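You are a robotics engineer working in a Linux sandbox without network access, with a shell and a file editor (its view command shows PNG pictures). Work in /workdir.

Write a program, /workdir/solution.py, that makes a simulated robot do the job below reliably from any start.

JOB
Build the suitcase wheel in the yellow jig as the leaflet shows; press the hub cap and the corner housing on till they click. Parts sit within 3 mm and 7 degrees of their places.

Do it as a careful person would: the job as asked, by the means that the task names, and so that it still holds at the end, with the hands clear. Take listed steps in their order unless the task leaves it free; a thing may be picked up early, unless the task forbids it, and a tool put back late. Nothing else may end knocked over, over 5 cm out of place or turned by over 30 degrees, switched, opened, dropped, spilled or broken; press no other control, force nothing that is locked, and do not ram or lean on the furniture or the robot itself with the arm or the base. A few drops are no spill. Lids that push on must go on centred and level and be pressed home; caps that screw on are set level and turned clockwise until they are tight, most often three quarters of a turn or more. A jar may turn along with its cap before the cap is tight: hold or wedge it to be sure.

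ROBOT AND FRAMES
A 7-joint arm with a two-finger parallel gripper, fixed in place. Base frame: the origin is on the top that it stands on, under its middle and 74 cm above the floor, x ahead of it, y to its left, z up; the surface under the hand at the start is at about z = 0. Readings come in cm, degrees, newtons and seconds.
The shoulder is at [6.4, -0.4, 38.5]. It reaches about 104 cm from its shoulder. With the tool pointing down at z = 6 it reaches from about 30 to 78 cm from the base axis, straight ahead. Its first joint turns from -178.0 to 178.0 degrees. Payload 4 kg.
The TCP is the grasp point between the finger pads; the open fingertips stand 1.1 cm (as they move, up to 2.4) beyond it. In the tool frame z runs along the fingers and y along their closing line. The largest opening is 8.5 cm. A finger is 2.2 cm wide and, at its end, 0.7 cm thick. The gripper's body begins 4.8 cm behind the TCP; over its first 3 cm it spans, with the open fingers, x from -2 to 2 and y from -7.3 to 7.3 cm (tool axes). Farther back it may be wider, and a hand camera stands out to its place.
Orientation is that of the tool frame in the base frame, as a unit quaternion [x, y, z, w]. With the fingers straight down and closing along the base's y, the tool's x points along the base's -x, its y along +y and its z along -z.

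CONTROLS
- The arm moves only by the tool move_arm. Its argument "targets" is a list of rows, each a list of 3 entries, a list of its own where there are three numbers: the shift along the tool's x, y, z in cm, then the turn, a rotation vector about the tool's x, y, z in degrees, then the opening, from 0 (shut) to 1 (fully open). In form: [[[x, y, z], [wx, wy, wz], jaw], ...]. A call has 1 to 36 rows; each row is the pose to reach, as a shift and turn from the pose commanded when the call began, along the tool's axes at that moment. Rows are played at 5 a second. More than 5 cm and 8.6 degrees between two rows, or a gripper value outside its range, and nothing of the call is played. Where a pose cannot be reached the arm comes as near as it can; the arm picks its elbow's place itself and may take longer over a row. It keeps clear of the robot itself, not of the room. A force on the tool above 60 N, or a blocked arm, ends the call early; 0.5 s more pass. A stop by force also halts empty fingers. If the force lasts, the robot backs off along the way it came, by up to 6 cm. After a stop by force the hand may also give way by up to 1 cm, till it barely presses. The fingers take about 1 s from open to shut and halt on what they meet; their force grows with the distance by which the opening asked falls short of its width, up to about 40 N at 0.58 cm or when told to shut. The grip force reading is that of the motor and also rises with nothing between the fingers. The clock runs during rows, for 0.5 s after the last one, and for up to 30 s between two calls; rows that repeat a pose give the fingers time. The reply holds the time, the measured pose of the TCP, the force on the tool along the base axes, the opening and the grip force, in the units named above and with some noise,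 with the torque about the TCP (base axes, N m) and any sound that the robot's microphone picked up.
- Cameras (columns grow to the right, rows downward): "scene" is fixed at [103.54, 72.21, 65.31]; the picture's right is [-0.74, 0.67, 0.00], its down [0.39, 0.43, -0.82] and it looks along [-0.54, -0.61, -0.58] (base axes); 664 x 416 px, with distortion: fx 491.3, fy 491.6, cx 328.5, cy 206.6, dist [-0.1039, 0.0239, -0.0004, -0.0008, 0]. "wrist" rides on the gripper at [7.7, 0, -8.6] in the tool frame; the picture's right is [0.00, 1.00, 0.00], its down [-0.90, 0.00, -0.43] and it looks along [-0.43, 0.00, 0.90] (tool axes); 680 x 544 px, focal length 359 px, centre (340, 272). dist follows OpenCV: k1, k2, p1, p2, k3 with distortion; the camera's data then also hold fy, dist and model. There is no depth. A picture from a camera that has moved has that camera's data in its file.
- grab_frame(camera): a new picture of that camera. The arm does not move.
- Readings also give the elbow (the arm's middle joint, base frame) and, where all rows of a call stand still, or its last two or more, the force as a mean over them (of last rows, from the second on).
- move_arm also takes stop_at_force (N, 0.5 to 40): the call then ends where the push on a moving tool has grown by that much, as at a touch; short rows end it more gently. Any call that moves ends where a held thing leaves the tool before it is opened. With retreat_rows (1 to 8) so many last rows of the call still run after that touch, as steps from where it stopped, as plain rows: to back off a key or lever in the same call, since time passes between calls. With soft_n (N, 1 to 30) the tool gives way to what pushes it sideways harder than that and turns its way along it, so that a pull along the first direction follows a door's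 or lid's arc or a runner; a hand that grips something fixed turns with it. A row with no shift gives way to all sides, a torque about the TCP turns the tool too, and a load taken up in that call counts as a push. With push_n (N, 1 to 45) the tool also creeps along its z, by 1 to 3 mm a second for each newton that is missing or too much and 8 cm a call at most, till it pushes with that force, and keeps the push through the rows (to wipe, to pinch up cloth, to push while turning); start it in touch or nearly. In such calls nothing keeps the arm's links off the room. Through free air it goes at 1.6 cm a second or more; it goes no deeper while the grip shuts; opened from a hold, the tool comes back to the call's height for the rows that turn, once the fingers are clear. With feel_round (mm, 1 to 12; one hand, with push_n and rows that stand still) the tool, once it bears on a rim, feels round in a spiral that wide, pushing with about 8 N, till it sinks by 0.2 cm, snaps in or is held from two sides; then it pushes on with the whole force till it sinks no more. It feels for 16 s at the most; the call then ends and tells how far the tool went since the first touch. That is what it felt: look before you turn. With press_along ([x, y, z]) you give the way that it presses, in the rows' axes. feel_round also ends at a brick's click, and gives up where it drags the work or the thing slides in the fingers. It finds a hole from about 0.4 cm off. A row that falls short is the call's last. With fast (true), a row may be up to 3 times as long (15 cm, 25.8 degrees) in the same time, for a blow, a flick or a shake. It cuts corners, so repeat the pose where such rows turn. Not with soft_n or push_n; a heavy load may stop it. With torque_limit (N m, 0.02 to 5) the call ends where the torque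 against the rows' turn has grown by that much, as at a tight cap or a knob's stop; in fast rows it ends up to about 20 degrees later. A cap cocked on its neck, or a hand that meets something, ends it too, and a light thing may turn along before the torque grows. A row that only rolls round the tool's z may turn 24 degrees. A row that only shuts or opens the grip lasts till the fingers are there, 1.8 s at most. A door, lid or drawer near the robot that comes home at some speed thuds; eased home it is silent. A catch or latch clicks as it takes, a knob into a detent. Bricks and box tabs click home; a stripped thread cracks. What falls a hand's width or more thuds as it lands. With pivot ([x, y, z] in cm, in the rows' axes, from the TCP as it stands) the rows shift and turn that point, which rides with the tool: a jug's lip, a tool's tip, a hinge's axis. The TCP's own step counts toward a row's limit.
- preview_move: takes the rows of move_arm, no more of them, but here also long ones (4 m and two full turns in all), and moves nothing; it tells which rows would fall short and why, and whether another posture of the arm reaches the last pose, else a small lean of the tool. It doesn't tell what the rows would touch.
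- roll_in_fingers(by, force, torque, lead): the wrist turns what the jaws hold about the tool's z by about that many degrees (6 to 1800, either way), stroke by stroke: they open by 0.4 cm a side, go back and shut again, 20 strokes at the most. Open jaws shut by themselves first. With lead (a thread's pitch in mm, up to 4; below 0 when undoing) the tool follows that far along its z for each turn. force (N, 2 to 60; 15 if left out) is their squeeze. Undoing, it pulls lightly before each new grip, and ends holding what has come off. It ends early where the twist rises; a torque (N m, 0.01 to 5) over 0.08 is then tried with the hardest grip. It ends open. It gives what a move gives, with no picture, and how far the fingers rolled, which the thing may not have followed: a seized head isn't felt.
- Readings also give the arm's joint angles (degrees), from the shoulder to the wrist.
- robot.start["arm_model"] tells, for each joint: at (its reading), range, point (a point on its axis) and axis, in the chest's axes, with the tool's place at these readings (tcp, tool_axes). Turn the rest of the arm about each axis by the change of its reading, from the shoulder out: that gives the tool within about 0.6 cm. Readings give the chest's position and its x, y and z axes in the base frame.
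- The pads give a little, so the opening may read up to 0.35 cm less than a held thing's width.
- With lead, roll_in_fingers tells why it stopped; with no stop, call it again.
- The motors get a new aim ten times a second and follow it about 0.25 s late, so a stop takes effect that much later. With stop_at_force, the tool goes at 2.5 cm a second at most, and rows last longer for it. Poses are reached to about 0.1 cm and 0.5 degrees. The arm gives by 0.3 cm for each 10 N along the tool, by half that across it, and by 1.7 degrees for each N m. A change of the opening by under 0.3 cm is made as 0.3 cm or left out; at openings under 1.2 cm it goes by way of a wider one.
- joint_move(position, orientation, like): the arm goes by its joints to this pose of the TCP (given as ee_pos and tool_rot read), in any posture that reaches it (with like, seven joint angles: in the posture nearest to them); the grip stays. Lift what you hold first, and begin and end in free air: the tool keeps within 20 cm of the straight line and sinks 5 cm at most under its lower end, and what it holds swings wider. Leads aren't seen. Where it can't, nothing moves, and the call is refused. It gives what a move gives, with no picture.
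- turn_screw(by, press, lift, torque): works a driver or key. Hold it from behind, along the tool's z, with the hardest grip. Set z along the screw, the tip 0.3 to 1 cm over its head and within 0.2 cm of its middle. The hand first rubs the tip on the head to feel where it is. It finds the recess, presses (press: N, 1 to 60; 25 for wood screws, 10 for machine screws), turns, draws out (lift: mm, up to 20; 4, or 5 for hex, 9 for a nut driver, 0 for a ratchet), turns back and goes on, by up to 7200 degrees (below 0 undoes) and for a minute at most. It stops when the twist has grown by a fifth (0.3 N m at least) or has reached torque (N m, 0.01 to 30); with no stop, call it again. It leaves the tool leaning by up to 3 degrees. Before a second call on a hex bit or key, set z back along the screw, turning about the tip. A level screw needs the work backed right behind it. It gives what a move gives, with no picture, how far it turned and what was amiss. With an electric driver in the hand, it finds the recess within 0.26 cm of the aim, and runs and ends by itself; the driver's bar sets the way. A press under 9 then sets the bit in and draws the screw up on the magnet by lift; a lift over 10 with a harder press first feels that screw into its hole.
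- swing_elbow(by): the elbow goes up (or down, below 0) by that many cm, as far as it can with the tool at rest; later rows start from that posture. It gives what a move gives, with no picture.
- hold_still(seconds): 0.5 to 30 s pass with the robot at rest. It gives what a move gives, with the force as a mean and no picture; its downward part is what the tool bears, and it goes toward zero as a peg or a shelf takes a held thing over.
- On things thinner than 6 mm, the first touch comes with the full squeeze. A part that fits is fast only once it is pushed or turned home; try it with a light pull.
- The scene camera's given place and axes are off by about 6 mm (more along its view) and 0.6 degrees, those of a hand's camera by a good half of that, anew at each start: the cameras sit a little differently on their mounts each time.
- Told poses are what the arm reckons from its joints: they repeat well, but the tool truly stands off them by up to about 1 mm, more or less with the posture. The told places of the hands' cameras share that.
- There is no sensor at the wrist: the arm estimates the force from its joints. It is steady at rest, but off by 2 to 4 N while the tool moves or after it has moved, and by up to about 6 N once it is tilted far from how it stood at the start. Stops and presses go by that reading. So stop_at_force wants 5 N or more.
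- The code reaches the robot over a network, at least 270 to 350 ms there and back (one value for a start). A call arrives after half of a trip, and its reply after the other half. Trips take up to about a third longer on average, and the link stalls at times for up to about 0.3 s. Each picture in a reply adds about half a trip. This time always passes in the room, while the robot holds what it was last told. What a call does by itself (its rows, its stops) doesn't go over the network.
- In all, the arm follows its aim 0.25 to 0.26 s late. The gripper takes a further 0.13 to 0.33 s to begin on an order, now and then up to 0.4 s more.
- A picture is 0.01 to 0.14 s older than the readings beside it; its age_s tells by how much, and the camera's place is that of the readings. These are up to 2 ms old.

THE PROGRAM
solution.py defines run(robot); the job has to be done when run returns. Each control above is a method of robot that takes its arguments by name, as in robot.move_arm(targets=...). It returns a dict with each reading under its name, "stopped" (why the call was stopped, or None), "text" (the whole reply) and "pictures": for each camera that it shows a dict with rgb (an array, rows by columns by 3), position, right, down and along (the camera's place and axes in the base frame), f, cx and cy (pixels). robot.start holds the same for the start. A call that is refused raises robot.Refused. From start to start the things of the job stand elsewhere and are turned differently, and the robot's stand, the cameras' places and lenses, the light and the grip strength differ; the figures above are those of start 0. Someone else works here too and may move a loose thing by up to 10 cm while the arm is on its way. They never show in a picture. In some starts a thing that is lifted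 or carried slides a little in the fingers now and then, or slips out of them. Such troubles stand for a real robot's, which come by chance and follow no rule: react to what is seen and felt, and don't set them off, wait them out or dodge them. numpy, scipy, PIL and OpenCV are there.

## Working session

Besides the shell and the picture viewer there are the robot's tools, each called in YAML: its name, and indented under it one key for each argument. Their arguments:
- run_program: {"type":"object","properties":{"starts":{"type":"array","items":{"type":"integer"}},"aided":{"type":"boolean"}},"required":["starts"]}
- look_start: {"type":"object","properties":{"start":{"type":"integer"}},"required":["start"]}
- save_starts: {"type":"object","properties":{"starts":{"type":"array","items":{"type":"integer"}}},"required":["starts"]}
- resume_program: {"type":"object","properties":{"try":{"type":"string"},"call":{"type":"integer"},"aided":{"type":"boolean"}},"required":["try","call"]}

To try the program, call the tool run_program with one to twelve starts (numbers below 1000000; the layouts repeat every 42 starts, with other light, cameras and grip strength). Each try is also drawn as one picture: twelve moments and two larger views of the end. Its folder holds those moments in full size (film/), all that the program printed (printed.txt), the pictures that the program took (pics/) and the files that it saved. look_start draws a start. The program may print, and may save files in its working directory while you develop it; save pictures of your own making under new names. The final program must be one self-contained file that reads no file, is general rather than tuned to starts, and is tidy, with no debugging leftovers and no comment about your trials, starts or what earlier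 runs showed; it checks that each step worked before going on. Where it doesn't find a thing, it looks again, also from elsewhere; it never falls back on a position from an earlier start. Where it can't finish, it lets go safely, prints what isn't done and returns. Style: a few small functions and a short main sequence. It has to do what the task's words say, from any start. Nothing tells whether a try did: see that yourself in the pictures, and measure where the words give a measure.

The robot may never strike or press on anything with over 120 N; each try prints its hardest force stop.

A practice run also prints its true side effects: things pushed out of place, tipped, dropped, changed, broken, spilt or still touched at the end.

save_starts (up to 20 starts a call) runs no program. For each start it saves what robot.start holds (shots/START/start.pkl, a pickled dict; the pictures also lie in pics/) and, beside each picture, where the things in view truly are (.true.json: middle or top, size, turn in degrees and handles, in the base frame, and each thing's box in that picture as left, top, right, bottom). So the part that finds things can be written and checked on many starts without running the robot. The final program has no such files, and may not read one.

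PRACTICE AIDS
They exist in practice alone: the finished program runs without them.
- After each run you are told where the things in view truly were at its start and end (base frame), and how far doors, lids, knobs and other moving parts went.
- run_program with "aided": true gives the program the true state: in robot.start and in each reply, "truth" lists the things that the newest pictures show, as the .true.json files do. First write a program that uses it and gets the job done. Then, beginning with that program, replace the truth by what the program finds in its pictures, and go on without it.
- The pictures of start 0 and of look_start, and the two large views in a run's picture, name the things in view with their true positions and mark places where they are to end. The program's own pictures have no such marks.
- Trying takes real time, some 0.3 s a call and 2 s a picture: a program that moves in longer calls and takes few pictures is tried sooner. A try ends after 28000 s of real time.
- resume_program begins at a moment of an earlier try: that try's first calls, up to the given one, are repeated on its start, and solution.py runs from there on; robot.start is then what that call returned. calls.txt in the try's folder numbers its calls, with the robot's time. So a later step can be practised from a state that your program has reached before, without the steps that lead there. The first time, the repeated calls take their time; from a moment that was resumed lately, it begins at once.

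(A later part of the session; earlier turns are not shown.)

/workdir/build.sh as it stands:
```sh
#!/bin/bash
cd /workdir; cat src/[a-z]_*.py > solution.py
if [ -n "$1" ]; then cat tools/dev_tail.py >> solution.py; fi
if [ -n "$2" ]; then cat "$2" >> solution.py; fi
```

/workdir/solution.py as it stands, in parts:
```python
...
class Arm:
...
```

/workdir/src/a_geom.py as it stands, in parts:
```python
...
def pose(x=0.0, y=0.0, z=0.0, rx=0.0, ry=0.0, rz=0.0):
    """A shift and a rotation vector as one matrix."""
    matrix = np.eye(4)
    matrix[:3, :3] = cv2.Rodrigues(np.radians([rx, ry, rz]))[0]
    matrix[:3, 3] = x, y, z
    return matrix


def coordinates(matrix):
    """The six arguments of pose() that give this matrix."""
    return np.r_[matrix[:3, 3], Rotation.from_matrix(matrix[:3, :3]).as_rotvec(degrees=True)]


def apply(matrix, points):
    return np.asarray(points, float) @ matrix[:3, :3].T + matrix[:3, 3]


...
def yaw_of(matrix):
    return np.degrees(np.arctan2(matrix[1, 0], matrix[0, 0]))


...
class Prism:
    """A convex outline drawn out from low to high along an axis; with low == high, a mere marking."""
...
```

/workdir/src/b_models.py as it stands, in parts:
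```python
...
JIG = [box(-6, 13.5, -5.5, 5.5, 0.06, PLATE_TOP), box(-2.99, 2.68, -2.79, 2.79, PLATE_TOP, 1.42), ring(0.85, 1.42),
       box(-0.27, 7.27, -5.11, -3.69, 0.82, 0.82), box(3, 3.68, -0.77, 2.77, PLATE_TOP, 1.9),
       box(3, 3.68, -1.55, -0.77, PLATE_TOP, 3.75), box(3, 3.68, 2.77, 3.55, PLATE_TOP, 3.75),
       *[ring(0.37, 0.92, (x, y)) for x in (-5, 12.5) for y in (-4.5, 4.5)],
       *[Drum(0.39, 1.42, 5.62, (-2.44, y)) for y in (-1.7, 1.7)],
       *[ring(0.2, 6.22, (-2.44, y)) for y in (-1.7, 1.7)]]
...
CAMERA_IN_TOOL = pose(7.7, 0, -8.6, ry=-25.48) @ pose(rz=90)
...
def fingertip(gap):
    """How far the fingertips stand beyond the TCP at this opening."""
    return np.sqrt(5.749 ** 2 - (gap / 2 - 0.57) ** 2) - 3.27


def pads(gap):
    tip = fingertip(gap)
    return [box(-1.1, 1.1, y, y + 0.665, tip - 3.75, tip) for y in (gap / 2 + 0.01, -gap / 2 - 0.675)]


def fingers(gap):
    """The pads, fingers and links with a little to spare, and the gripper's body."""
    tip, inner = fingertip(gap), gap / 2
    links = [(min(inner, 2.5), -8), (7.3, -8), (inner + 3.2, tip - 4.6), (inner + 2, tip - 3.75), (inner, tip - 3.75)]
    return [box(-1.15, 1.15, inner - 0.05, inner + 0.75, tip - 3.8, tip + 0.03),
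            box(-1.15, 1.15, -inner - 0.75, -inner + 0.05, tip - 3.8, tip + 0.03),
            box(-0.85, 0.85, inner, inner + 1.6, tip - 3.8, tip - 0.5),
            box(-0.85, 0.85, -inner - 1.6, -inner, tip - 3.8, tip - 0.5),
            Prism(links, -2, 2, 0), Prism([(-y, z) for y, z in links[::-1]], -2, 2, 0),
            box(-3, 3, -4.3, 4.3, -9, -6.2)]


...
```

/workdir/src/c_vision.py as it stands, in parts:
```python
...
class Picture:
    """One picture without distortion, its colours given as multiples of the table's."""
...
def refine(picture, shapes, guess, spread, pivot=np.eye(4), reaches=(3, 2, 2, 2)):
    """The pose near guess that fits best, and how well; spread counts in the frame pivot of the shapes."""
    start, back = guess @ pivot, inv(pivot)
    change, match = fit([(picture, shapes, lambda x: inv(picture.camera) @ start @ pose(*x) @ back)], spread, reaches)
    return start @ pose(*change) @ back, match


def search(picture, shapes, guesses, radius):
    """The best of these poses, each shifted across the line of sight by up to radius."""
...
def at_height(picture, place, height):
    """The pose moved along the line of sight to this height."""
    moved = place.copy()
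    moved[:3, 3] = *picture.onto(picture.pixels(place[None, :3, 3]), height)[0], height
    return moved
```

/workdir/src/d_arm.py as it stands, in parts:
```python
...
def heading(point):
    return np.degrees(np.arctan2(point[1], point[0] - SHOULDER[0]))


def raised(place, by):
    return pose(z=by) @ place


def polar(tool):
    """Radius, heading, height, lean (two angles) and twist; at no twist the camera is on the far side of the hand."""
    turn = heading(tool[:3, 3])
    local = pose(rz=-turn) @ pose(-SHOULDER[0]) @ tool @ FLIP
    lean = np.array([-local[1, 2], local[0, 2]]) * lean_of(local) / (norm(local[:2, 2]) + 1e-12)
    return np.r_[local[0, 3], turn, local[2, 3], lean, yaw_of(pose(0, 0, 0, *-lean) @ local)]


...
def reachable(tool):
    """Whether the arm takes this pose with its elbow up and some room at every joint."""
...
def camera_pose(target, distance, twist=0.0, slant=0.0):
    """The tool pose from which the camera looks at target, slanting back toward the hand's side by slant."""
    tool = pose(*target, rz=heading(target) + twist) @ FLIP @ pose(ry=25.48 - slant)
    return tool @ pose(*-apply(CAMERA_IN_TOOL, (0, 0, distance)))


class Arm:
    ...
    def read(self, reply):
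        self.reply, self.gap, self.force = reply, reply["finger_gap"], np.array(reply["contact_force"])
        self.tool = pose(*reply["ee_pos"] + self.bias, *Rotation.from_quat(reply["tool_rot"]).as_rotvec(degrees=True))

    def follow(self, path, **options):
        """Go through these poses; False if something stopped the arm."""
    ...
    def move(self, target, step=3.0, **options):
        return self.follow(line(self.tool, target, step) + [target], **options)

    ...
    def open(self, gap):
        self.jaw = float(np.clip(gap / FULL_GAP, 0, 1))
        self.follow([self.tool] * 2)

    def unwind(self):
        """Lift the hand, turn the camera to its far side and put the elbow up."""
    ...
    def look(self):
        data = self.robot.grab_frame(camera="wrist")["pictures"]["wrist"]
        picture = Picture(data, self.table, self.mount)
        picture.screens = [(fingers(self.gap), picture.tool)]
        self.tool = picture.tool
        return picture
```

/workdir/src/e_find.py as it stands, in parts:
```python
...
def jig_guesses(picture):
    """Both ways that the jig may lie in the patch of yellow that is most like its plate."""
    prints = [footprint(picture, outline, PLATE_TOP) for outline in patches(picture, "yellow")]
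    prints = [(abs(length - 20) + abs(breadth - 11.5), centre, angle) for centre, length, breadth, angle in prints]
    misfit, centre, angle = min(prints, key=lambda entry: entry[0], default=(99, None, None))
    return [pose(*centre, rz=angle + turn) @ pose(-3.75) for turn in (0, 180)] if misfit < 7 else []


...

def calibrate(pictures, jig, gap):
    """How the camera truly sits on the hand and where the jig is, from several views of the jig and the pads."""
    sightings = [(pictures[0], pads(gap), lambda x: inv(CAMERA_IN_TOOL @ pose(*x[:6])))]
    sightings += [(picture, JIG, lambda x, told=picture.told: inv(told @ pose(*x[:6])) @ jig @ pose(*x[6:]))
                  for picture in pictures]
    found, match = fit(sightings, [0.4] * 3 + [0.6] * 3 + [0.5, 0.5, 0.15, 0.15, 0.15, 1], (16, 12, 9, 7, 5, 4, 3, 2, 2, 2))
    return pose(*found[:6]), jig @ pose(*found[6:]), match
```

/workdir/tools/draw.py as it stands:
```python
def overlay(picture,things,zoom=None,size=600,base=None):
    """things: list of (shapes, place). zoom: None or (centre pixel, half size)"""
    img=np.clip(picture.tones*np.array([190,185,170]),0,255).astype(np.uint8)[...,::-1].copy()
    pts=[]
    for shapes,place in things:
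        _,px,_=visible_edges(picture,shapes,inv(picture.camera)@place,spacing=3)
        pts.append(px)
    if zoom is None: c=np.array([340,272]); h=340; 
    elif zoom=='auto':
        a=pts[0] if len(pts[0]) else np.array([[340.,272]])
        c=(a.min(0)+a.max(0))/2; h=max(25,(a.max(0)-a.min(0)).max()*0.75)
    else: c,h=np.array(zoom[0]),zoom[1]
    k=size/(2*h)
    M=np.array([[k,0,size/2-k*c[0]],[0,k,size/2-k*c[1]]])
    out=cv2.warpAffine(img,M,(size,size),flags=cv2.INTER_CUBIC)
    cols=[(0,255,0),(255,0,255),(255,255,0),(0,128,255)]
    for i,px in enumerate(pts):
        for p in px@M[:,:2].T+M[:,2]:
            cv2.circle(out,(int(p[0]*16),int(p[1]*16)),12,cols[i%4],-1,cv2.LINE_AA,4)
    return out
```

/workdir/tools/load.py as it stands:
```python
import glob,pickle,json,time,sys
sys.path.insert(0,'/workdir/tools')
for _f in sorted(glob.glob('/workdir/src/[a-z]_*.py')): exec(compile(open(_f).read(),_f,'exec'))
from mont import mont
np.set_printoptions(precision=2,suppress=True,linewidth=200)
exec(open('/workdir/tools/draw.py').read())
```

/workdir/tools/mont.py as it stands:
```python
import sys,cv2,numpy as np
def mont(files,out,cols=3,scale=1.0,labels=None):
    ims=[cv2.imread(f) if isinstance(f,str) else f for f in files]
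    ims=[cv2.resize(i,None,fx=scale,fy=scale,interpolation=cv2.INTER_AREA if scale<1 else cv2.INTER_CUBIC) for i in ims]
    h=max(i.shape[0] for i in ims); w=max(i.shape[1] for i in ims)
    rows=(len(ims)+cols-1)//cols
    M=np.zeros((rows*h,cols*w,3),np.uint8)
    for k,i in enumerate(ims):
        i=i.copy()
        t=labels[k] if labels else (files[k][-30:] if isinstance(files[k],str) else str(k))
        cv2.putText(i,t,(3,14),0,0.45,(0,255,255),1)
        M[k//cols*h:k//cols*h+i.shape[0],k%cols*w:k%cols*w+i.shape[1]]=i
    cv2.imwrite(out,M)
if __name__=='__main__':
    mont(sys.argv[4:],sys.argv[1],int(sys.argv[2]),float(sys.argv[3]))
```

View /workdir/view/a.png

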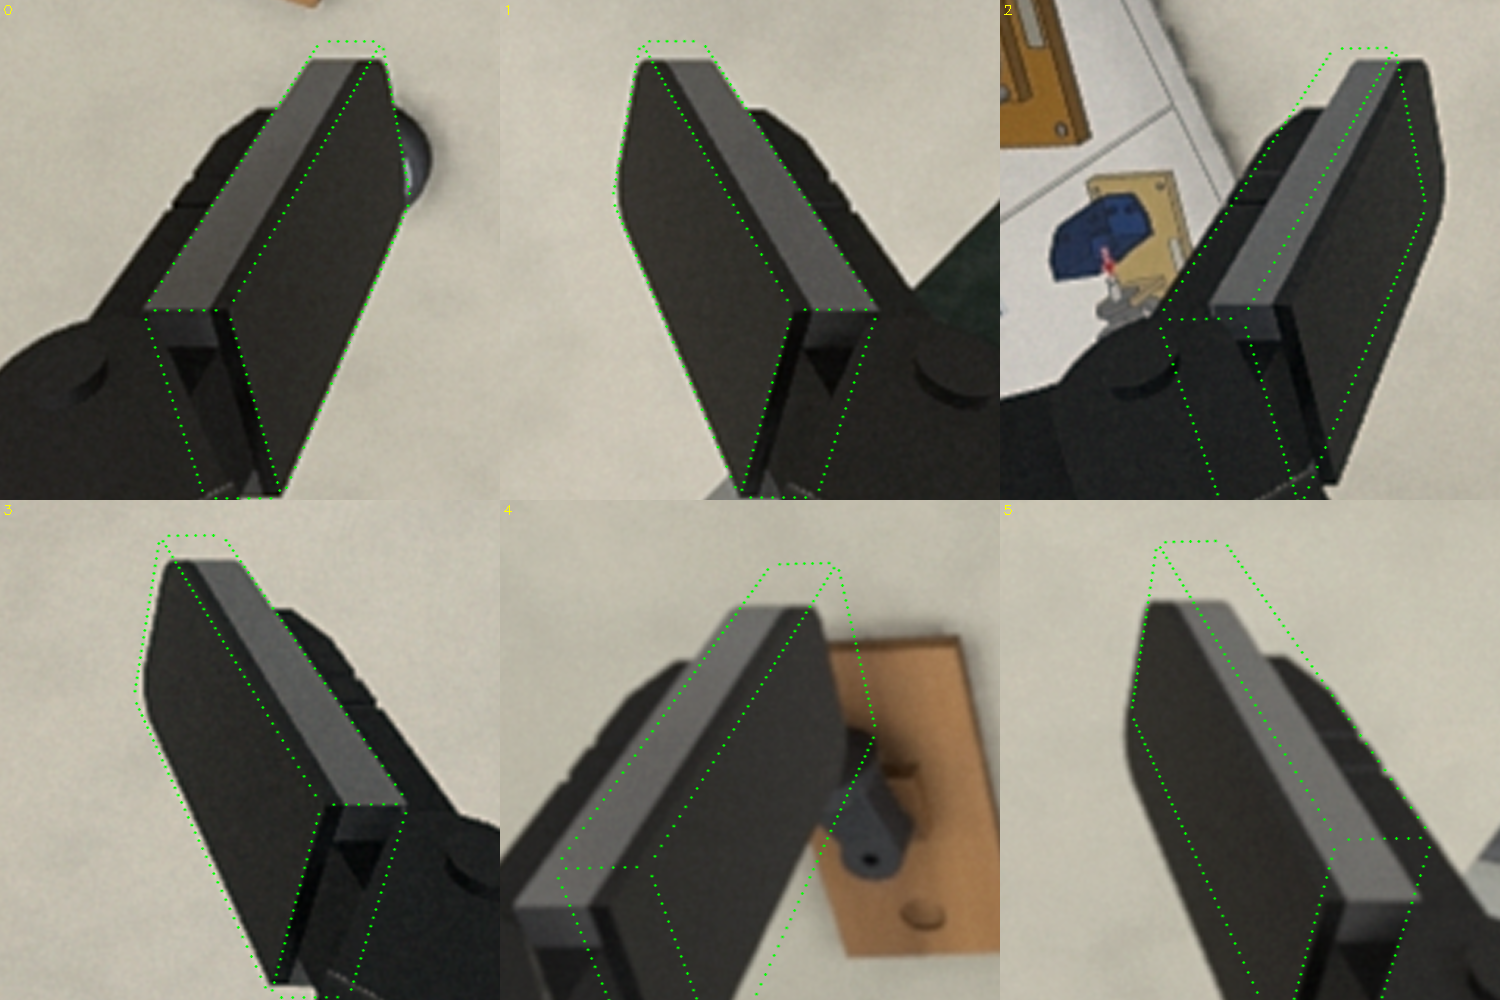

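```bash
cd /workdir; python - <<'E'
import re
s=open('src/b_models.py').read()
old=s[s.index("def pads(gap):"):s.index("def fingers(gap):")]
new='''def pads(gap):
    tip, inner = fingertip(gap), gap / 2
    face = [(tip - 3.75, -1.1), (tip - 0.4, -1.1), (tip, -0.7), (tip, 0.7), (tip - 0.4, 1.1), (tip - 3.75, 1.1)]
    return [Prism(face, *sorted(side * (inner + np.array(layer))), 1)
            for side in (-1, 1) for layer in ((0.01, 0.16), (0.16, 0.675))]


'''
open('src/b_models.py','w').write(s.replace(old,new))
s=open('src/e_find.py').read()
old=s[s.index("def calibrate("):]
new='''def rough_mount(picture, gap):
    """How the camera sits on the hand, as far as the finger pads in one picture tell."""
    guesses = [picture.told @ pose(z=depth) @ inv(CAMERA_IN_TOOL) for depth in np.arange(-1.2, 1.3, 0.3)]
    hand, _ = refine(picture, pads(gap), search(picture, pads(gap), guesses, 1.0), [0.3] * 6, reaches=(4, 3, 2, 2))
    return inv(hand @ CAMERA_IN_TOOL) @ picture.told


def calibrate(pictures, mount, jig, gap):
    """How the camera truly sits on the hand and where the jig is, from several views of the jig and the pads."""
    sightings = [(pictures[0], pads(gap), lambda x: inv(CAMERA_IN_TOOL @ mount @ pose(*x[:6])))]
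    sightings += [(picture, JIG, lambda x, told=picture.told: inv(told @ mount @ pose(*x[:6])) @ jig @ pose(*x[6:]))
                  for picture in pictures]
    found, match = fit(sightings, [0.2] * 3 + [0.6] * 3 + [0.4, 0.4, 0.15, 0.15, 0.15, 1], (9, 7, 5, 4, 3, 3, 2, 2, 2))
    return mount @ pose(*found[:6]), jig @ pose(*found[6:]), match
'''
open('src/e_find.py','w').write(s.replace(old,new))
E
cat > /tmp/t.py <<'E'
exec(open('/workdir/tools/load.py').read())
ims=[]
for s in (1,4,9,14,11):
    D=[pickle.load(open(f'runs/006_start{s}/x_jig{i}.pkl','rb')) for i in range(7)]
    p=Picture(D[1]['pic']); table=p.table
    t0=time.time()
    m0=rough_mount(p,8.53)
    P=[Picture(x['pic'],table,m0) for x in D]
    g=jig_guesses(P[1])
    r=[refine(P[1],JIG,search(P[1],JIG,[j],1.5),[1,1,1,0.5,0.5,3],reaches=(9,6,4,3,2)) for j in g]
    jig,m=max(r,key=lambda e:e[1])
    print(s,coordinates(m0),[round(float(e[1]),2) for e in r],jig[:3,3])
    jig=at_height(P[1],pose(*jig[:3,3],rz=yaw_of(jig)),0)
    for sel in ([0,1,2,3,4,5,6],[1,2,3,4],[1,3,4,5],[1,0,6],[1,4,6]):
        mount,J,m=calibrate([P[i] for i in sel],m0,jig,8.53)
        print('   ',coordinates(mount),J[:3,3],round(yaw_of(J),2),J[:2,2]*57.3,round(m,2),'%.1f'%(time.time()-t0))
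    P[1].camera=P[1].told@mount
    ims.append(overlay(P[1],[(pads(8.53),P[1].tool)],zoom=((170,390),80),size=400))
    ims.append(overlay(P[1],[(pads(8.53),P[1].tool)],zoom=((500,390),80),size=400))
mont(ims[:8],'view/a.png',4)
for s in range(32):
    d=pickle.load(open(f'shots/{s}/start.pkl','rb')); p=Picture(d['pictures']['wrist']); m0=rough_mount(p,d['finger_gap']); p.camera=p.told@m0
    print(s,coordinates(m0),round(refine(p,pads(8.53),p.tool,[.01]*6)[1],2),end=' | ')
E
python /tmp/t.py
```

```text
1 [ 0.01  0.04 -0.52 -0.01  0.06 -0.09] [0.34, 0.8] [56.01 22.01 -0.09]
    [ 0.02  0.05 -0.51  0.09  0.05  0.03] [55.95 22.   -0.05] 179.99 [ 0.13 -0.  ] 0.75 0.9
    [ 0.02  0.05 -0.51  0.13  0.06  0.01] [55.94 21.99 -0.05] -179.99 [ 0.22 -0.01] 0.73 1.2
    [ 0.01  0.05 -0.51  0.11  0.11  0.03] [55.95 22.   -0.05] -179.98 [ 0.14 -0.05] 0.75 1.5
    [ 0.01  0.04 -0.5   0.07  0.1  -0.05] [55.96 22.   -0.04] -179.94 [0.06 0.02] 0.8 1.7
    [ 0.02  0.04 -0.51  0.07  0.07 -0.01] [55.96 22.   -0.04] -179.99 [0.1  0.03] 0.76 1.9
4 [-0.45  0.06 -0.89 -0.04  0.09 -0.78] [0.36, 0.76] [55.81 30.28  0.06]
    [-0.3  -0.04 -0.76 -0.15 -0.15  0.25] [55.84 30.34 -0.03] -135.36 [ 0.14 -0.13] 0.72 0.8
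    [-0.29 -0.04 -0.75 -0.17 -0.18  0.27] [55.86 30.34 -0.04] -135.38 [ 0.16 -0.1 ] 0.74 1.1
    [-0.32 -0.04 -0.75 -0.19 -0.1   0.12] [55.85 30.34 -0.03] -135.19 [ 0.16 -0.11] 0.71 1.4
    [-0.29 -0.03 -0.76 -0.13 -0.16  0.29] [55.84 30.33 -0.03] -135.44 [ 0.08 -0.15] 0.76 1.6
    [-0.27 -0.04 -0.77 -0.14 -0.2   0.37] [55.85 30.33 -0.03] -135.49 [ 0.15 -0.2 ] 0.76 1.8
9 [ 0.36 -0.16  0.54  0.27 -0.11  0.29] [0.36, 0.74] [51.04 12.06 -0.04]
    [ 0.4  -0.13  0.53  0.46 -0.21  0.47] [50.97 12.02 -0.06] 179.86 [-0.03 -0.01] 0.66 0.9
    [ 0.4  -0.13  0.53  0.49 -0.21  0.48] [50.96 12.01 -0.07] 179.85 [ 0.02 -0.02] 0.67 1.2
    [ 0.39 -0.12  0.52  0.52 -0.22  0.4 ] [50.94 12.01 -0.07] 179.9 [ 0.1 -0. ] 0.7 1.5
    [ 0.37 -0.14  0.53  0.45 -0.13  0.31] [50.97 12.04 -0.05] -179.97 [-0.08 -0.02] 0.69 1.8
    [ 0.39 -0.13  0.53  0.43 -0.21  0.44] [50.97 12.02 -0.06] 179.88 [-0.04 -0.05] 0.68 2.0
14 [ 0.09 -0.01 -0.34 -0.15 -0.49  0.09] [0.35, 0.82] [55.96 16.9  -0.08]
    [ 0.1  -0.01 -0.34 -0.11 -0.53  0.14] [55.94 16.87 -0.01] 179.94 [ 0.06 -0.04] 0.71 0.8
    [ 0.11 -0.01 -0.34 -0.15 -0.57  0.2 ] [55.96 16.85 -0.02] 179.83 [0.06 0.02] 0.77 1.1
    [ 0.11  0.   -0.35 -0.08 -0.56  0.17] [55.94 16.86 -0.02] 179.9 [ 0.13 -0.04] 0.75 1.3
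    [ 0.07 -0.   -0.35 -0.1  -0.46 -0.03] [55.92 16.89  0.02] -179.88 [-0.04 -0.03] 0.78 1.5
    [ 0.11 -0.   -0.35 -0.11 -0.57  0.23] [55.94 16.86 -0.01] 179.8 [0.04 0.03] 0.76 1.8
11 [ 0.12  0.23  0.28  0.17 -0.18  0.27] [0.34, 0.78] [33.88 23.24  0.07]
    [ 0.1   0.17  0.36  0.17 -0.25 -0.06] [33.98 23.17  0.02] -0.2 [0.16 0.03] 0.69 0.9
    [ 0.13  0.2   0.31  0.15 -0.31  0.07] [33.97 23.19  0.08] -0.32 [0.19 0.02] 0.7 1.2
    [ 0.12  0.17  0.36  0.14 -0.29  0.07] [33.98 23.2   0.02] -0.33 [0.19 0.04] 0.69 1.5
    [ 0.09  0.16  0.41  0.17 -0.24 -0.15] [33.98 23.14 -0.04] -0.13 [0.14 0.06] 0.74 1.8
    [ 0.11  0.24  0.23  0.13 -0.32 -0.09] [33.96 23.14  0.17] -0.22 [0.16 0.06] 0.73 2.1
0 [-0.05  0.09  0.33  0.15  0.14  0.21] 0.69 | 1 [ 0.01  0.16 -0.67  0.18  0.04 -0.1 ] 0.63 | 2 [-0.11  0.06 -0.65  0.01 -0.24 -0.18] 0.67 | 3 [-0.11 -0.42  0.27 -0.18 -0.11  0.09] 0.78 | 4 [-0.44  0.04 -0.88 -0.12  0.02 -0.81] 0.52 | 5 [ 0.09  0.19 -0.29 -0.02  0.13  0.28] 0.66 | 6 [ 0.08  0.13  0.01 -0.19  0.38 -0.  ] 0.66 | 7 [-0.26  0.22 -0.82 -0.06  0.05  0.09] 0.76 | 8 [-0.29 -0.09  0.58 -0.27  0.15 -0.1 ] 0.56 | 9 [ 0.34 -0.17  0.57  0.22  0.02  0.27] 0.65 | 10 [-0.07 -0.02  0.3  -0.08 -0.21 -0.11] 0.77 | 11 [ 0.06  0.19  0.34  0.15 -0.09 -0.12] 0.61 | 12 [-0.29  0.34 -0.03 -0.1   0.02 -0.29] 0.59 | 13 [ 0.05 -0.17  0.07 -0.35 -0.13 -0.09] 0.71 | 14 [ 0.08 -0.01 -0.31 -0.18 -0.44  0.09] 0.79 | 15 [-0.1   0.37  0.87 -0.08  0.14 -0.11] 0.77 | 16 [-0.11  0.01 -0.    0.01 -0.16 -0.3 ] 0.56 | 17 [ 0.    0.43  0.26 -0.05  0.32 -0.1 ] 0.74 | 18 [-0.03 -0.12 -0.59 -0.07 -0.23 -0.23] 0.78 | 19 [-0.19  0.21  0.21 -0.17 -0.02 -0.15] 0.77 | 20 [ 0.07  0.16 -0.3  -0.14  0.14 -0.12] 0.68 | 21 [-0.08 -0.12 -0.27  0.12  0.14  0.17] 0.83 | 22 [ 0.26  0.14  0.19  0.14 -0.27  0.34] 0.54 | 23 [-0.06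  0.01 -0.26 -0.13  0.17  0.38] 0.79 | 24 [-0.26 -0.17 -0.22  0.08  0.   -0.12] 0.65 | 25 [ 0.1   0.27  0.54  0.3   0.23 -0.15] 0.6 | 26 [-0.24  0.19  0.28  0.21 -0.1  -0.18] 0.55 | 27 [-0.06 -0.48 -0.32  0.18 -0.26  0.43] 0.51 | 28 [ 0.48 -0.14  0.35 -0.16  0.24  0.23] 0.77 | 29 [ 0.07  0.13  0.28  0.07 -0.1  -0.08] 0.66 | 30 [ 0.12  0.24 -0.32 -0.11 -0.17 -0.03] 0.8 | 31 [-0.2   0.14 -0.35  0.02 -0.24 -0.34] 0.54 | 
```

View /workdir/view/a.png

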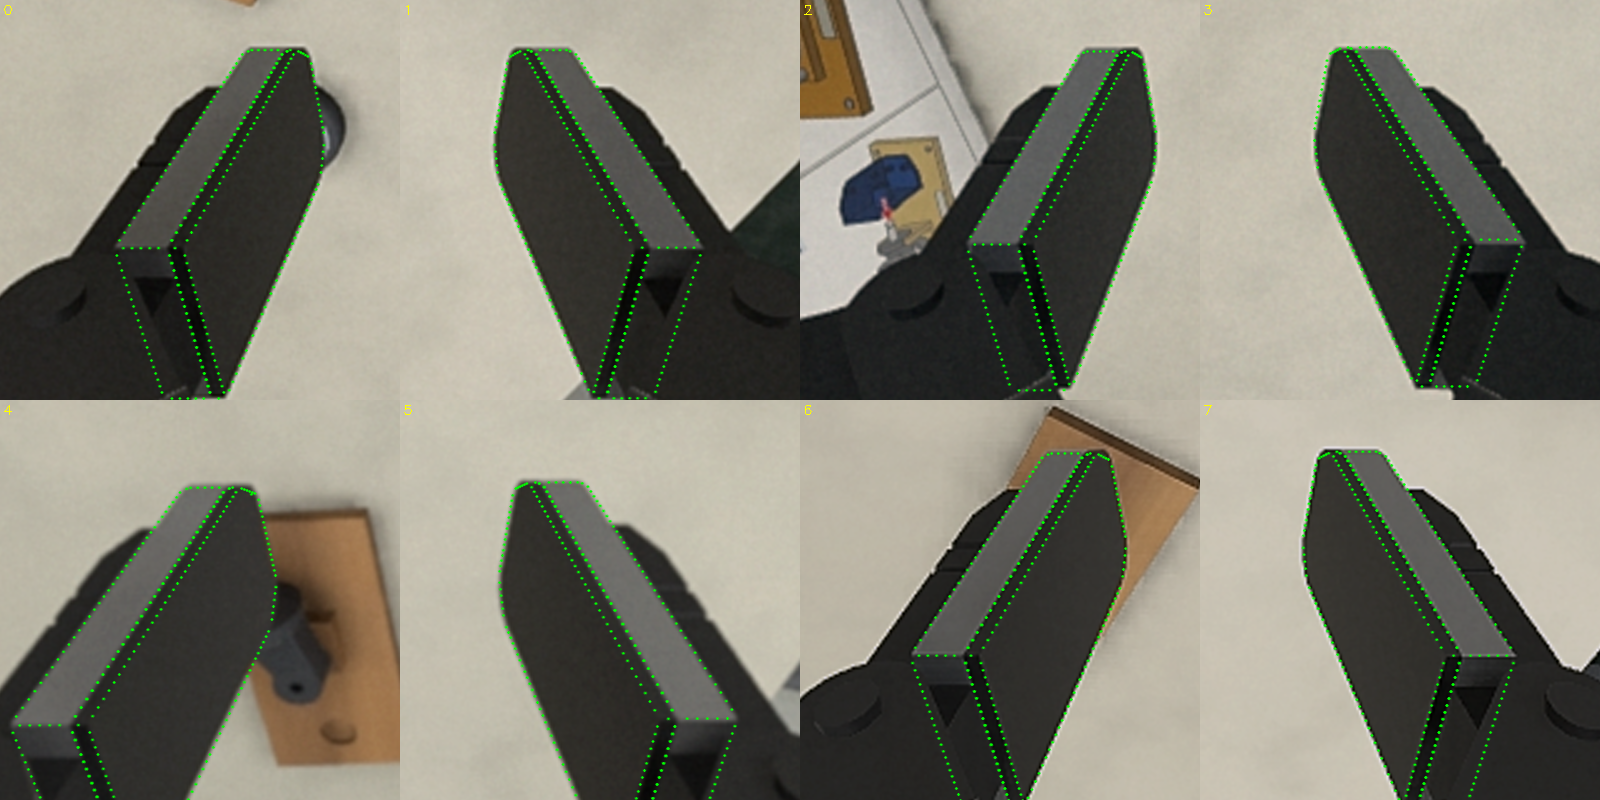

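```bash
cd /workdir; df -h . | tail -1; cat > tools/dev_tail.py <<'E'


# ======================= development harness (not part of the final program)
import pickle as _pickle, traceback as _tb
np.set_printoptions(precision=2, suppress=True, linewidth=200)
_LOG = []
_STATE = dict(n=0, pic=0, truth=None, live=True, ov=[])


def _log(*a):
    _LOG.append(" ".join(str(x) for x in a))


def _pack(reply):
    r = dict(reply)
    if r.get("pictures"):
        r["pictures"] = {c: {**p, "rgb": cv2.imencode(".png", p["rgb"], [cv2.IMWRITE_PNG_COMPRESSION, 1])[1]} for c, p in r["pictures"].items()}
    return r


class _Recorder:
    def __init__(self, robot):
        self._robot, self.start, self.Refused = robot, robot.start, robot.Refused
        self.calls = [("start", {}, _pack(robot.start))]

    def __getattr__(self, name):
        def call(**kw):
            try:
                r = getattr(self._robot, name)(**kw)
            except self.Refused as e:
                _log("REFUSED", name, e); self.calls.append((name, kw, str(e))); raise
            _STATE["n"] += 1
            if _STATE["live"]:
                self.calls.append((name, kw, _pack(r)))
            if name == "grab_frame":
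                _STATE["pic"] += 1; _STATE["truth"] = r.get("truth")
                _log(f"#{_STATE['n']} picture {_STATE['pic']} {kw['camera']}")
            elif "ee_pos" in r:
                extra = [l for l in r["text"].split("\n") if l.split(":")[0] not in ("clock", "ee_pos", "tool_rot", "contact_force", "mean force", "torque", "finger_gap", "gripper_force", "joint angles", "elbow", "joints allow a turn about the tool's z of", "chest position", "chest axes")]
                opts = {k: v for k, v in kw.items() if k != "targets"}
                _log(f"#{_STATE['n']} {name[:4]} n={len(kw.get('targets', []))} t={r['clock']} p={r['ee_pos']} F={r['contact_force']} gap={r['finger_gap']} el={r['elbow'][2]:.0f} q7={r['joint angles'][6]:.0f}", opts or "", " | ".join(extra)[:300])
            return r
        return call


_run = run


def run(robot):
    rec = _Recorder(robot)
    try:
        _run(rec)
    except Exception:
        _log(_tb.format_exc()); print(_tb.format_exc()[-1500:])
    finally:
        if _STATE["live"]:
            open("log.txt", "w").write("\n".join(_LOG) + "\n")
            _pickle.dump(rec.calls, open("calls.pkl", "wb"))
E
cat >> tools/load.py <<'E'
def load_calls(folder):
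    calls=pickle.load(open(folder+'/calls.pkl','rb'))
    for _,_,r in calls:
        if isinstance(r,dict) and r.get('pictures'):
            for p in r['pictures'].values(): p['rgb']=cv2.imdecode(p['rgb'],1)
    return calls
E
cat > src/z_main.py <<'E'


def run(robot):
    arm = Arm(robot)
    arm.unwind()
    scene = Picture(robot.grab_frame(camera="scene")["pictures"]["scene"])
    guess = (jig_guesses(scene) or jig_guesses(Picture(robot.start["pictures"]["scene"])))[0]
    centre = apply(guess, (3.75, 0, 0))
    for twist, distance, slant in ((0, 36, 15), (-40, 25, 35), (40, 24, 10)):
        arm.follow(arc(polar(arm.tool), polar(camera_pose(centre, distance, twist, slant))))
        arm.look()
    arm.move(raised(arm.tool, 18))
    for radius, slant in ((22, 24), (44, 8), (64, 0)):
        target = apply(pose(SHOULDER[0], rz=heading(centre)), (radius - 6, 0, 0))
        goal = camera_pose(target, 46, 0, slant)
        _log(reachable(goal))
        arm.follow(arc(polar(arm.tool), polar(goal)))
        arm.look()
    robot.grab_frame(camera="scene")
E
./build.sh dev; python -c "import ast;ast.parse(open('solution.py').read())"
```

```text
/dev/vda        252G  1.7G   80G   3% /
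```

run_program:
  starts: [0,2,4,6,7,9,11,12,14,22,25,28]
  aided: true

```text
start 0: the program ran to its end; ended at 30 s after 18 calls; force stops 0; side effects: none; picture: runs/007_start0/film.png
truly, at the start (base frame, cm): axle pin middle [86.2, 12.2, 2.7], turned 20.0 degrees; spinner wheel middle [72.5, 29.5, 0.7], turned -55.0 degrees; ball bearing middle [40.5, 19.5, 0.3], turned 111.0 degrees; wheel fork middle [67.0, 3.3, 2.5], turned 24.0 degrees; ball bearing middle [28.4, 13.9, 0.3], turned -10.0 degrees; spinner wheel middle [38.6, 27.7, 0.7], turned 178.0 degrees; hub cap middle [29.8, -2.4, 0.6], turned 161.0 degrees; corner housing middle [42.4, 12.2, 2.8], turned -163.0 degrees
truly, at the end (base frame, cm): axle pin middle [86.2, 12.2, 2.7], turned 20.0 degrees; spinner wheel middle [72.5, 29.5, 0.7], turned -55.0 degrees; ball bearing middle [40.5, 19.5, 0.3], turned 111.0 degrees; wheel fork middle [67.0, 3.3, 2.5], turned 24.0 degrees; ball bearing middle [28.4, 13.9, 0.3], turned -10.0 degrees; spinner wheel middle [38.6, 27.7, 0.7], turned 178.0 degrees; hub cap middle [29.8, -2.4, 0.6], turned 161.0 degrees; corner housing middle [42.4, 12.2, 2.8], turned -163.0 degrees; fork board middle [70.0, 4.5, 1.3], turned -173.0 degrees; wheel leaflet middle [63.2, -13.3, 13.3], turned -175.0 degrees

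start 2: the program ran to its end; ended at 31 s after 18 calls; force stops 0; side effects: none; picture: runs/007_start2/film.png
truly, at the start (base frame, cm): axle pin middle [60.2, 4.3, 2.7], turned 10.0 degrees; spinner wheel middle [42.2, -23.2, 0.7], turned -3.0 degrees; ball bearing middle [43.5, -16.6, 0.3], turned 35.0 degrees; wheel fork middle [23.7, 1.8, 2.5], turned -142.0 degrees; ball bearing middle [76.0, 8.4, 0.3], turned -58.0 degrees; spinner wheel middle [69.9, -16.0, 0.7], turned -22.0 degrees; hub cap middle [57.7, -15.3, 0.6], turned -8.0 degrees; corner housing middle [67.8, 2.6, 2.8], turned 41.0 degrees
truly, at the end (base frame, cm): axle pin middle [60.2, 4.3, 2.7], turned 10.0 degrees; spinner wheel middle [42.2, -23.2, 0.7], turned -3.0 degrees; ball bearing middle [43.5, -16.6, 0.3], turned 35.0 degrees; wheel fork middle [23.7, 1.8, 2.5], turned -142.0 degrees; ball bearing middle [76.0, 8.4, 0.3], turned -58.0 degrees; spinner wheel middle [69.9, -16.0, 0.7], turned -22.0 degrees; hub cap middle [57.7, -15.3, 0.6], turned -8.0 degrees; corner housing middle [67.8, 2.6, 2.8], turned 41.0 degrees; wheel leaflet middle [42.9, 19.9, 13.3], turned -2.0 degrees

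start 4: the program ran to its end; ended at 30 s after 18 calls; force stops 0; side effects: none; picture: runs/007_start4/film.png
truly, at the start (base frame, cm): axle pin middle [52.8, 39.7, 2.7], turned -25.0 degrees; spinner wheel middle [39.7, 39.1, 0.7], turned 4.0 degrees; ball bearing middle [61.3, 57.0, 0.3], turned -18.0 degrees; wheel fork middle [73.9, 35.3, 2.5], turned 55.0 degrees; ball bearing middle [33.5, 28.3, 0.3], turned 37.0 degrees; spinner wheel middle [37.3, 6.3, 0.7], turned -151.0 degrees; hub cap middle [65.0, 22.0, 0.6], turned 38.0 degrees; corner housing middle [53.6, 10.2, 2.8], turned -76.0 degrees
truly, at the end (base frame, cm): axle pin middle [52.8, 39.7, 2.7], turned -25.0 degrees; spinner wheel middle [39.7, 39.1, 0.7], turned 4.0 degrees; ball bearing middle [61.3, 57.0, 0.3], turned -18.0 degrees; wheel fork middle [73.9, 35.3, 2.5], turned 55.0 degrees; ball bearing middle [33.5, 28.3, 0.3], turned 37.0 degrees; spinner wheel middle [37.3, 6.3, 0.7], turned -151.0 degrees; hub cap middle [65.0, 22.0, 0.6], turned 38.0 degrees; corner housing middle [53.6, 10.2, 2.8], turned -76.0 degrees; wheel leaflet middle [73.8, 1.9, 13.3], turned -141.0 degrees; fork board middle [75.9, 37.9, 1.3], turned -142.0 degrees

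start 6: the program ran to its end; ended at 28 s after 18 calls; force stops 0; side effects: none; picture: runs/007_start6/film.png
truly, at the start (base frame, cm): axle pin middle [67.7, 50.9, 2.7], turned 13.0 degrees; spinner wheel middle [58.6, 61.0, 0.7], turned -62.0 degrees; ball bearing middle [41.0, 51.4, 0.3], turned 71.0 degrees; wheel fork middle [52.2, 43.3, 2.5], turned 65.0 degrees; ball bearing middle [37.3, 31.5, 0.3], turned -83.0 degrees; spinner wheel middle [9.4, 31.3, 0.7], turned -129.0 degrees; hub cap middle [22.7, 58.1, 0.6], turned 76.0 degrees; corner housing middle [26.3, 23.9, 2.8], turned -97.0 degrees; wheel leaflet middle [57.2, 21.8, 13.3], turned -128.0 degrees; fork board middle [53.7, 46.2, 1.3], turned -132.0 degrees
truly, at the end (base frame, cm): axle pin middle [67.7, 50.9, 2.7], turned 13.0 degrees; spinner wheel middle [58.6, 61.0, 0.7], turned -62.0 degrees; ball bearing middle [41.0, 51.4, 0.3], turned 71.0 degrees; wheel fork middle [52.2, 43.3, 2.5], turned 65.0 degrees; ball bearing middle [37.3, 31.5, 0.3], turned -83.0 degrees; spinner wheel middle [9.4, 31.3, 0.7], turned -129.0 degrees; hub cap middle [22.7, 58.1, 0.6], turned 76.0 degrees; corner housing middle [26.3, 23.9, 2.8], turned -97.0 degrees; fork board middle [53.7, 46.2, 1.3], turned -132.0 degrees; wheel leaflet middle [57.2, 21.8, 13.3], turned -128.0 degrees

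start 7: the program ran to its end; ended at 34 s after 19 calls; force stops 0; side effects: none; picture: runs/007_start7/film.png
truly, at the start (base frame, cm): axle pin middle [63.5, 10.6, 2.7], turned -41.0 degrees; spinner wheel middle [70.2, 13.0, 0.7], turned -165.0 degrees; ball bearing middle [54.8, 29.9, 0.3], turned 113.0 degrees; wheel fork middle [81.4, 13.7, 2.5], turned 50.0 degrees; ball bearing middle [50.7, 30.9, 0.3], turned 56.0 degrees; spinner wheel middle [42.5, 15.0, 0.7], turned -177.0 degrees; hub cap middle [47.9, 41.9, 0.6], turned -101.0 degrees; corner housing middle [37.9, 4.2, 2.8], turned -163.0 degrees; wheel leaflet middle [61.8, -11.5, 13.3], turned -178.0 degrees
truly, at the end (base frame, cm): axle pin middle [63.5, 10.6, 2.7], turned -41.0 degrees; spinner wheel middle [70.2, 13.0, 0.7], turned -165.0 degrees; ball bearing middle [54.8, 29.9, 0.3], turned 113.0 degrees; wheel fork middle [81.4, 13.7, 2.5], turned 50.0 degrees; ball bearing middle [50.7, 30.9, 0.3], turned 56.0 degrees; spinner wheel middle [42.5, 15.0, 0.7], turned -177.0 degrees; hub cap middle [47.9, 41.9, 0.6], turned -101.0 degrees; corner housing middle [37.9, 4.2, 2.8], turned -163.0 degrees; wheel leaflet middle [61.8, -11.5, 13.3], turned -178.0 degrees; fork board middle [83.6, 16.1, 1.3], turned -147.0 degrees

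start 9: the program ran to its end; ended at 28 s after 18 calls; force stops 0; side effects: none; picture: runs/007_start9/film.png
truly, at the start (base frame, cm): axle pin middle [56.6, -5.6, 2.7], turned -23.0 degrees; spinner wheel middle [41.6, 26.6, 0.7], turned 149.0 degrees; ball bearing middle [48.0, -4.7, 0.3], turned -145.0 degrees; wheel fork middle [69.9, 2.2, 2.5], turned 35.0 degrees; ball bearing middle [40.0, -6.8, 0.3], turned 176.0 degrees; spinner wheel middle [28.8, 22.5, 0.7], turned 167.0 degrees; hub cap middle [40.8, -1.8, 0.6], turned -58.0 degrees; corner housing middle [22.4, 2.0, 2.8], turned -116.0 degrees
truly, at the end (base frame, cm): spinner wheel middle [41.6, 26.6, 0.7], turned 149.0 degrees; ball bearing middle [48.0, -4.7, 0.3], turned -145.0 degrees; wheel fork middle [69.9, 2.2, 2.5], turned 35.0 degrees; ball bearing middle [40.0, -6.8, 0.3], turned 176.0 degrees; spinner wheel middle [28.8, 22.5, 0.7], turned 167.0 degrees; hub cap middle [40.8, -1.8, 0.6], turned -58.0 degrees; corner housing middle [22.4, 2.0, 2.8], turned -116.0 degrees; fork board middle [72.7, 3.9, 1.3], turned -162.0 degrees

start 11: the program ran to its end; ended at 27 s after 18 calls; force stops 0; side effects: none; picture: runs/007_start11/film.png
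truly, at the start (base frame, cm): axle pin middle [23.5, 36.3, 2.7], turned 100.0 degrees; spinner wheel middle [36.2, 9.0, 0.7], turned 95.0 degrees; ball bearing middle [51.3, 27.6, 0.3], turned 12.0 degrees; wheel fork middle [18.4, 25.5, 2.5], turned 168.0 degrees; ball bearing middle [67.2, 33.7, 0.3], turned 108.0 degrees; spinner wheel middle [60.6, 13.8, 0.7], turned 34.0 degrees; hub cap middle [53.3, 38.6, 0.6], turned -5.0 degrees; corner housing middle [60.2, 32.9, 2.8], turned 46.0 degrees; wheel leaflet middle [41.0, 52.5, 13.3], turned 0.0 degrees; fork board middle [15.2, 26.4, 1.3], turned -29.0 degrees
truly, at the end (base frame, cm): axle pin middle [23.5, 36.3, 2.7], turned 100.0 degrees; spinner wheel middle [36.2, 9.0, 0.7], turned 95.0 degrees; ball bearing middle [51.3, 27.6, 0.3], turned 12.0 degrees; wheel fork middle [18.4, 25.5, 2.5], turned 168.0 degrees; ball bearing middle [67.2, 33.7, 0.3], turned 108.0 degrees; spinner wheel middle [60.6, 13.8, 0.7], turned 34.0 degrees; hub cap middle [53.3, 38.6, 0.6], turned -5.0 degrees; corner housing middle [60.2, 32.9, 2.8], turned 46.0 degrees; wheel leaflet middle [41.0, 52.5, 13.3], turned 0.0 degrees

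start 12: the program ran to its end; ended at 31 s after 19 calls; force stops 0; side effects: none; picture: runs/007_start12/film.png
truly, at the start (base frame, cm): axle pin middle [69.1, 32.0, 2.7], turned -69.0 degrees; spinner wheel middle [92.0, 21.5, 0.7], turned 103.0 degrees; ball bearing middle [51.6, 33.0, 0.3], turned 137.0 degrees; wheel fork middle [74.0, 11.3, 2.5], turned 6.0 degrees; ball bearing middle [63.7, 7.7, 0.3], turned -39.0 degrees; spinner wheel middle [31.1, 27.1, 0.7], turned 170.0 degrees; hub cap middle [42.9, 29.3, 0.6], turned 140.0 degrees; corner housing middle [43.4, 9.4, 2.8], turned -125.0 degrees; wheel leaflet middle [70.5, -6.7, 13.3], turned 176.0 degrees
truly, at the end (base frame, cm): axle pin middle [69.1, 32.0, 2.7], turned -69.0 degrees; spinner wheel middle [92.0, 21.5, 0.7], turned 103.0 degrees; ball bearing middle [51.6, 33.0, 0.3], turned 137.0 degrees; wheel fork middle [74.0, 11.3, 2.5], turned 6.0 degrees; ball bearing middle [63.7, 7.7, 0.3], turned -39.0 degrees; spinner wheel middle [31.1, 27.1, 0.7], turned 170.0 degrees; hub cap middle [42.9, 29.3, 0.6], turned 140.0 degrees; corner housing middle [43.4, 9.4, 2.8], turned -125.0 degrees; wheel leaflet middle [70.5, -6.7, 13.3], turned 176.0 degrees; fork board middle [77.2, 11.4, 1.3], turned 169.0 degrees

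start 14: the program ran to its end; ended at 33 s after 18 calls; force stops 0; side effects: none; picture: runs/007_start14/film.png
truly, at the start (base frame, cm): axle pin middle [73.9, 21.1, 2.7], turned 100.0 degrees; spinner wheel middle [48.7, 6.2, 0.7], turned -112.0 degrees; ball bearing middle [80.7, 17.3, 0.3], turned -127.0 degrees; wheel fork middle [72.7, 5.3, 2.5], turned 2.0 degrees; ball bearing middle [45.6, 27.7, 0.3], turned 115.0 degrees; spinner wheel middle [30.9, 17.3, 0.7], turned 153.0 degrees; hub cap middle [63.8, 7.1, 0.6], turned -35.0 degrees; corner housing middle [36.2, 8.1, 2.8], turned 177.0 degrees
truly, at the end (base frame, cm): axle pin middle [73.9, 21.1, 2.7], turned 100.0 degrees; spinner wheel middle [48.7, 6.2, 0.7], turned -112.0 degrees; ball bearing middle [80.7, 17.3, 0.3], turned -127.0 degrees; wheel fork middle [72.7, 5.3, 2.5], turned 2.0 degrees; ball bearing middle [45.6, 27.7, 0.3], turned 115.0 degrees; spinner wheel middle [30.9, 17.3, 0.7], turned 153.0 degrees; hub cap middle [63.8, 7.1, 0.6], turned -35.0 degrees; corner housing middle [36.2, 8.1, 2.8], turned 177.0 degrees; fork board middle [75.9, 5.3, 1.3], turned 165.0 degrees; wheel leaflet middle [45.0, -13.6, 13.3], turned 175.0 degrees

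start 22: the program ran to its end; ended at 29 s after 18 calls; force stops 0; side effects: none; picture: runs/007_start22/film.png
truly, at the start (base frame, cm): axle pin middle [19.7, -65.2, 2.7], turned 157.0 degrees; spinner wheel middle [38.9, -65.8, 0.7], turned -12.0 degrees; ball bearing middle [7.9, -62.2, 0.3], turned 3.0 degrees; wheel fork middle [11.6, -73.0, 2.5], turned -76.0 degrees; ball bearing middle [32.0, -45.1, 0.3], turned -137.0 degrees; spinner wheel middle [26.2, -33.7, 0.7], turned 102.0 degrees; hub cap middle [18.7, -22.4, 0.6], turned -150.0 degrees; corner housing middle [10.6, -36.9, 2.8], turned 153.0 degrees; wheel leaflet middle [-9.1, -46.5, 13.3], turned 94.0 degrees
truly, at the end (base frame, cm): axle pin middle [19.7, -65.2, 2.7], turned 157.0 degrees; spinner wheel middle [38.9, -65.8, 0.7], turned -12.0 degrees; ball bearing middle [7.9, -62.2, 0.3], turned 3.0 degrees; wheel fork middle [11.6, -73.0, 2.5], turned -76.0 degrees; ball bearing middle [32.0, -45.1, 0.3], turned -137.0 degrees; spinner wheel middle [26.2, -33.7, 0.7], turned 102.0 degrees; hub cap middle [18.7, -22.4, 0.6], turned -150.0 degrees; corner housing middle [10.6, -36.9, 2.8], turned 153.0 degrees; wheel leaflet middle [-9.1, -46.5, 13.3], turned 94.0 degrees; fork board middle [12.2, -76.2, 1.3], turned 87.0 degrees

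start 25: the program ran to its end; ended at 31 s after 18 calls; force stops 0; side effects: none; picture: runs/007_start25/film.png
truly, at the start (base frame, cm): axle pin middle [40.4, 30.5, 2.7], turned -76.0 degrees; spinner wheel middle [31.4, 28.7, 0.7], turned -177.0 degrees; ball bearing middle [50.7, 11.4, 0.3], turned -25.0 degrees; wheel fork middle [29.7, 11.2, 2.5], turned -97.0 degrees; ball bearing middle [65.8, 28.7, 0.3], turned -152.0 degrees; spinner wheel middle [53.7, 38.4, 0.7], turned 17.0 degrees; hub cap middle [60.9, 44.5, 0.6], turned 97.0 degrees; corner housing middle [47.3, 45.1, 2.8], turned 82.0 degrees; wheel leaflet middle [20.4, 43.2, 13.3], turned 49.0 degrees
truly, at the end (base frame, cm): axle pin middle [40.4, 30.5, 2.7], turned -76.0 degrees; spinner wheel middle [31.4, 28.7, 0.7], turned -177.0 degrees; ball bearing middle [50.7, 11.4, 0.3], turned -25.0 degrees; wheel fork middle [29.7, 11.2, 2.5], turned -97.0 degrees; ball bearing middle [65.8, 28.7, 0.3], turned -152.0 degrees; spinner wheel middle [53.7, 38.4, 0.7], turned 17.0 degrees; hub cap middle [60.9, 44.5, 0.6], turned 97.0 degrees; corner housing middle [47.3, 45.1, 2.8], turned 82.0 degrees

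start 28: the program ran to its end; ended at 29 s after 18 calls; force stops 0; side effects: none; picture: runs/007_start28/film.png
truly, at the start (base frame, cm): axle pin middle [59.3, 25.6, 2.7], turned -73.0 degrees; spinner wheel middle [50.6, 6.6, 0.7], turned 38.0 degrees; ball bearing middle [73.1, 31.1, 0.3], turned 160.0 degrees; wheel fork middle [75.1, 2.3, 2.5], turned 12.0 degrees; ball bearing middle [65.3, 28.7, 0.3], turned -81.0 degrees; spinner wheel middle [31.8, 24.4, 0.7], turned -160.0 degrees; hub cap middle [38.6, 0.7, 0.6], turned -27.0 degrees; corner housing middle [30.5, 7.1, 2.8], turned -163.0 degrees; wheel leaflet middle [47.4, -16.2, 13.3], turned -175.0 degrees
truly, at the end (base frame, cm): axle pin middle [59.3, 25.6, 2.7], turned -73.0 degrees; spinner wheel middle [50.6, 6.6, 0.7], turned 38.0 degrees; ball bearing middle [73.1, 31.1, 0.3], turned 160.0 degrees; wheel fork middle [75.1, 2.3, 2.5], turned 12.0 degrees; ball bearing middle [65.3, 28.7, 0.3], turned -81.0 degrees; spinner wheel middle [31.8, 24.4, 0.7], turned -160.0 degrees; hub cap middle [38.6, 0.7, 0.6], turned -27.0 degrees; corner housing middle [30.5, 7.1, 2.8], turned -163.0 degrees; fork board middle [78.3, 2.8, 1.3], turned 175.0 degrees; wheel leaflet middle [47.4, -16.2, 13.3], turned -175.0 degrees
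```

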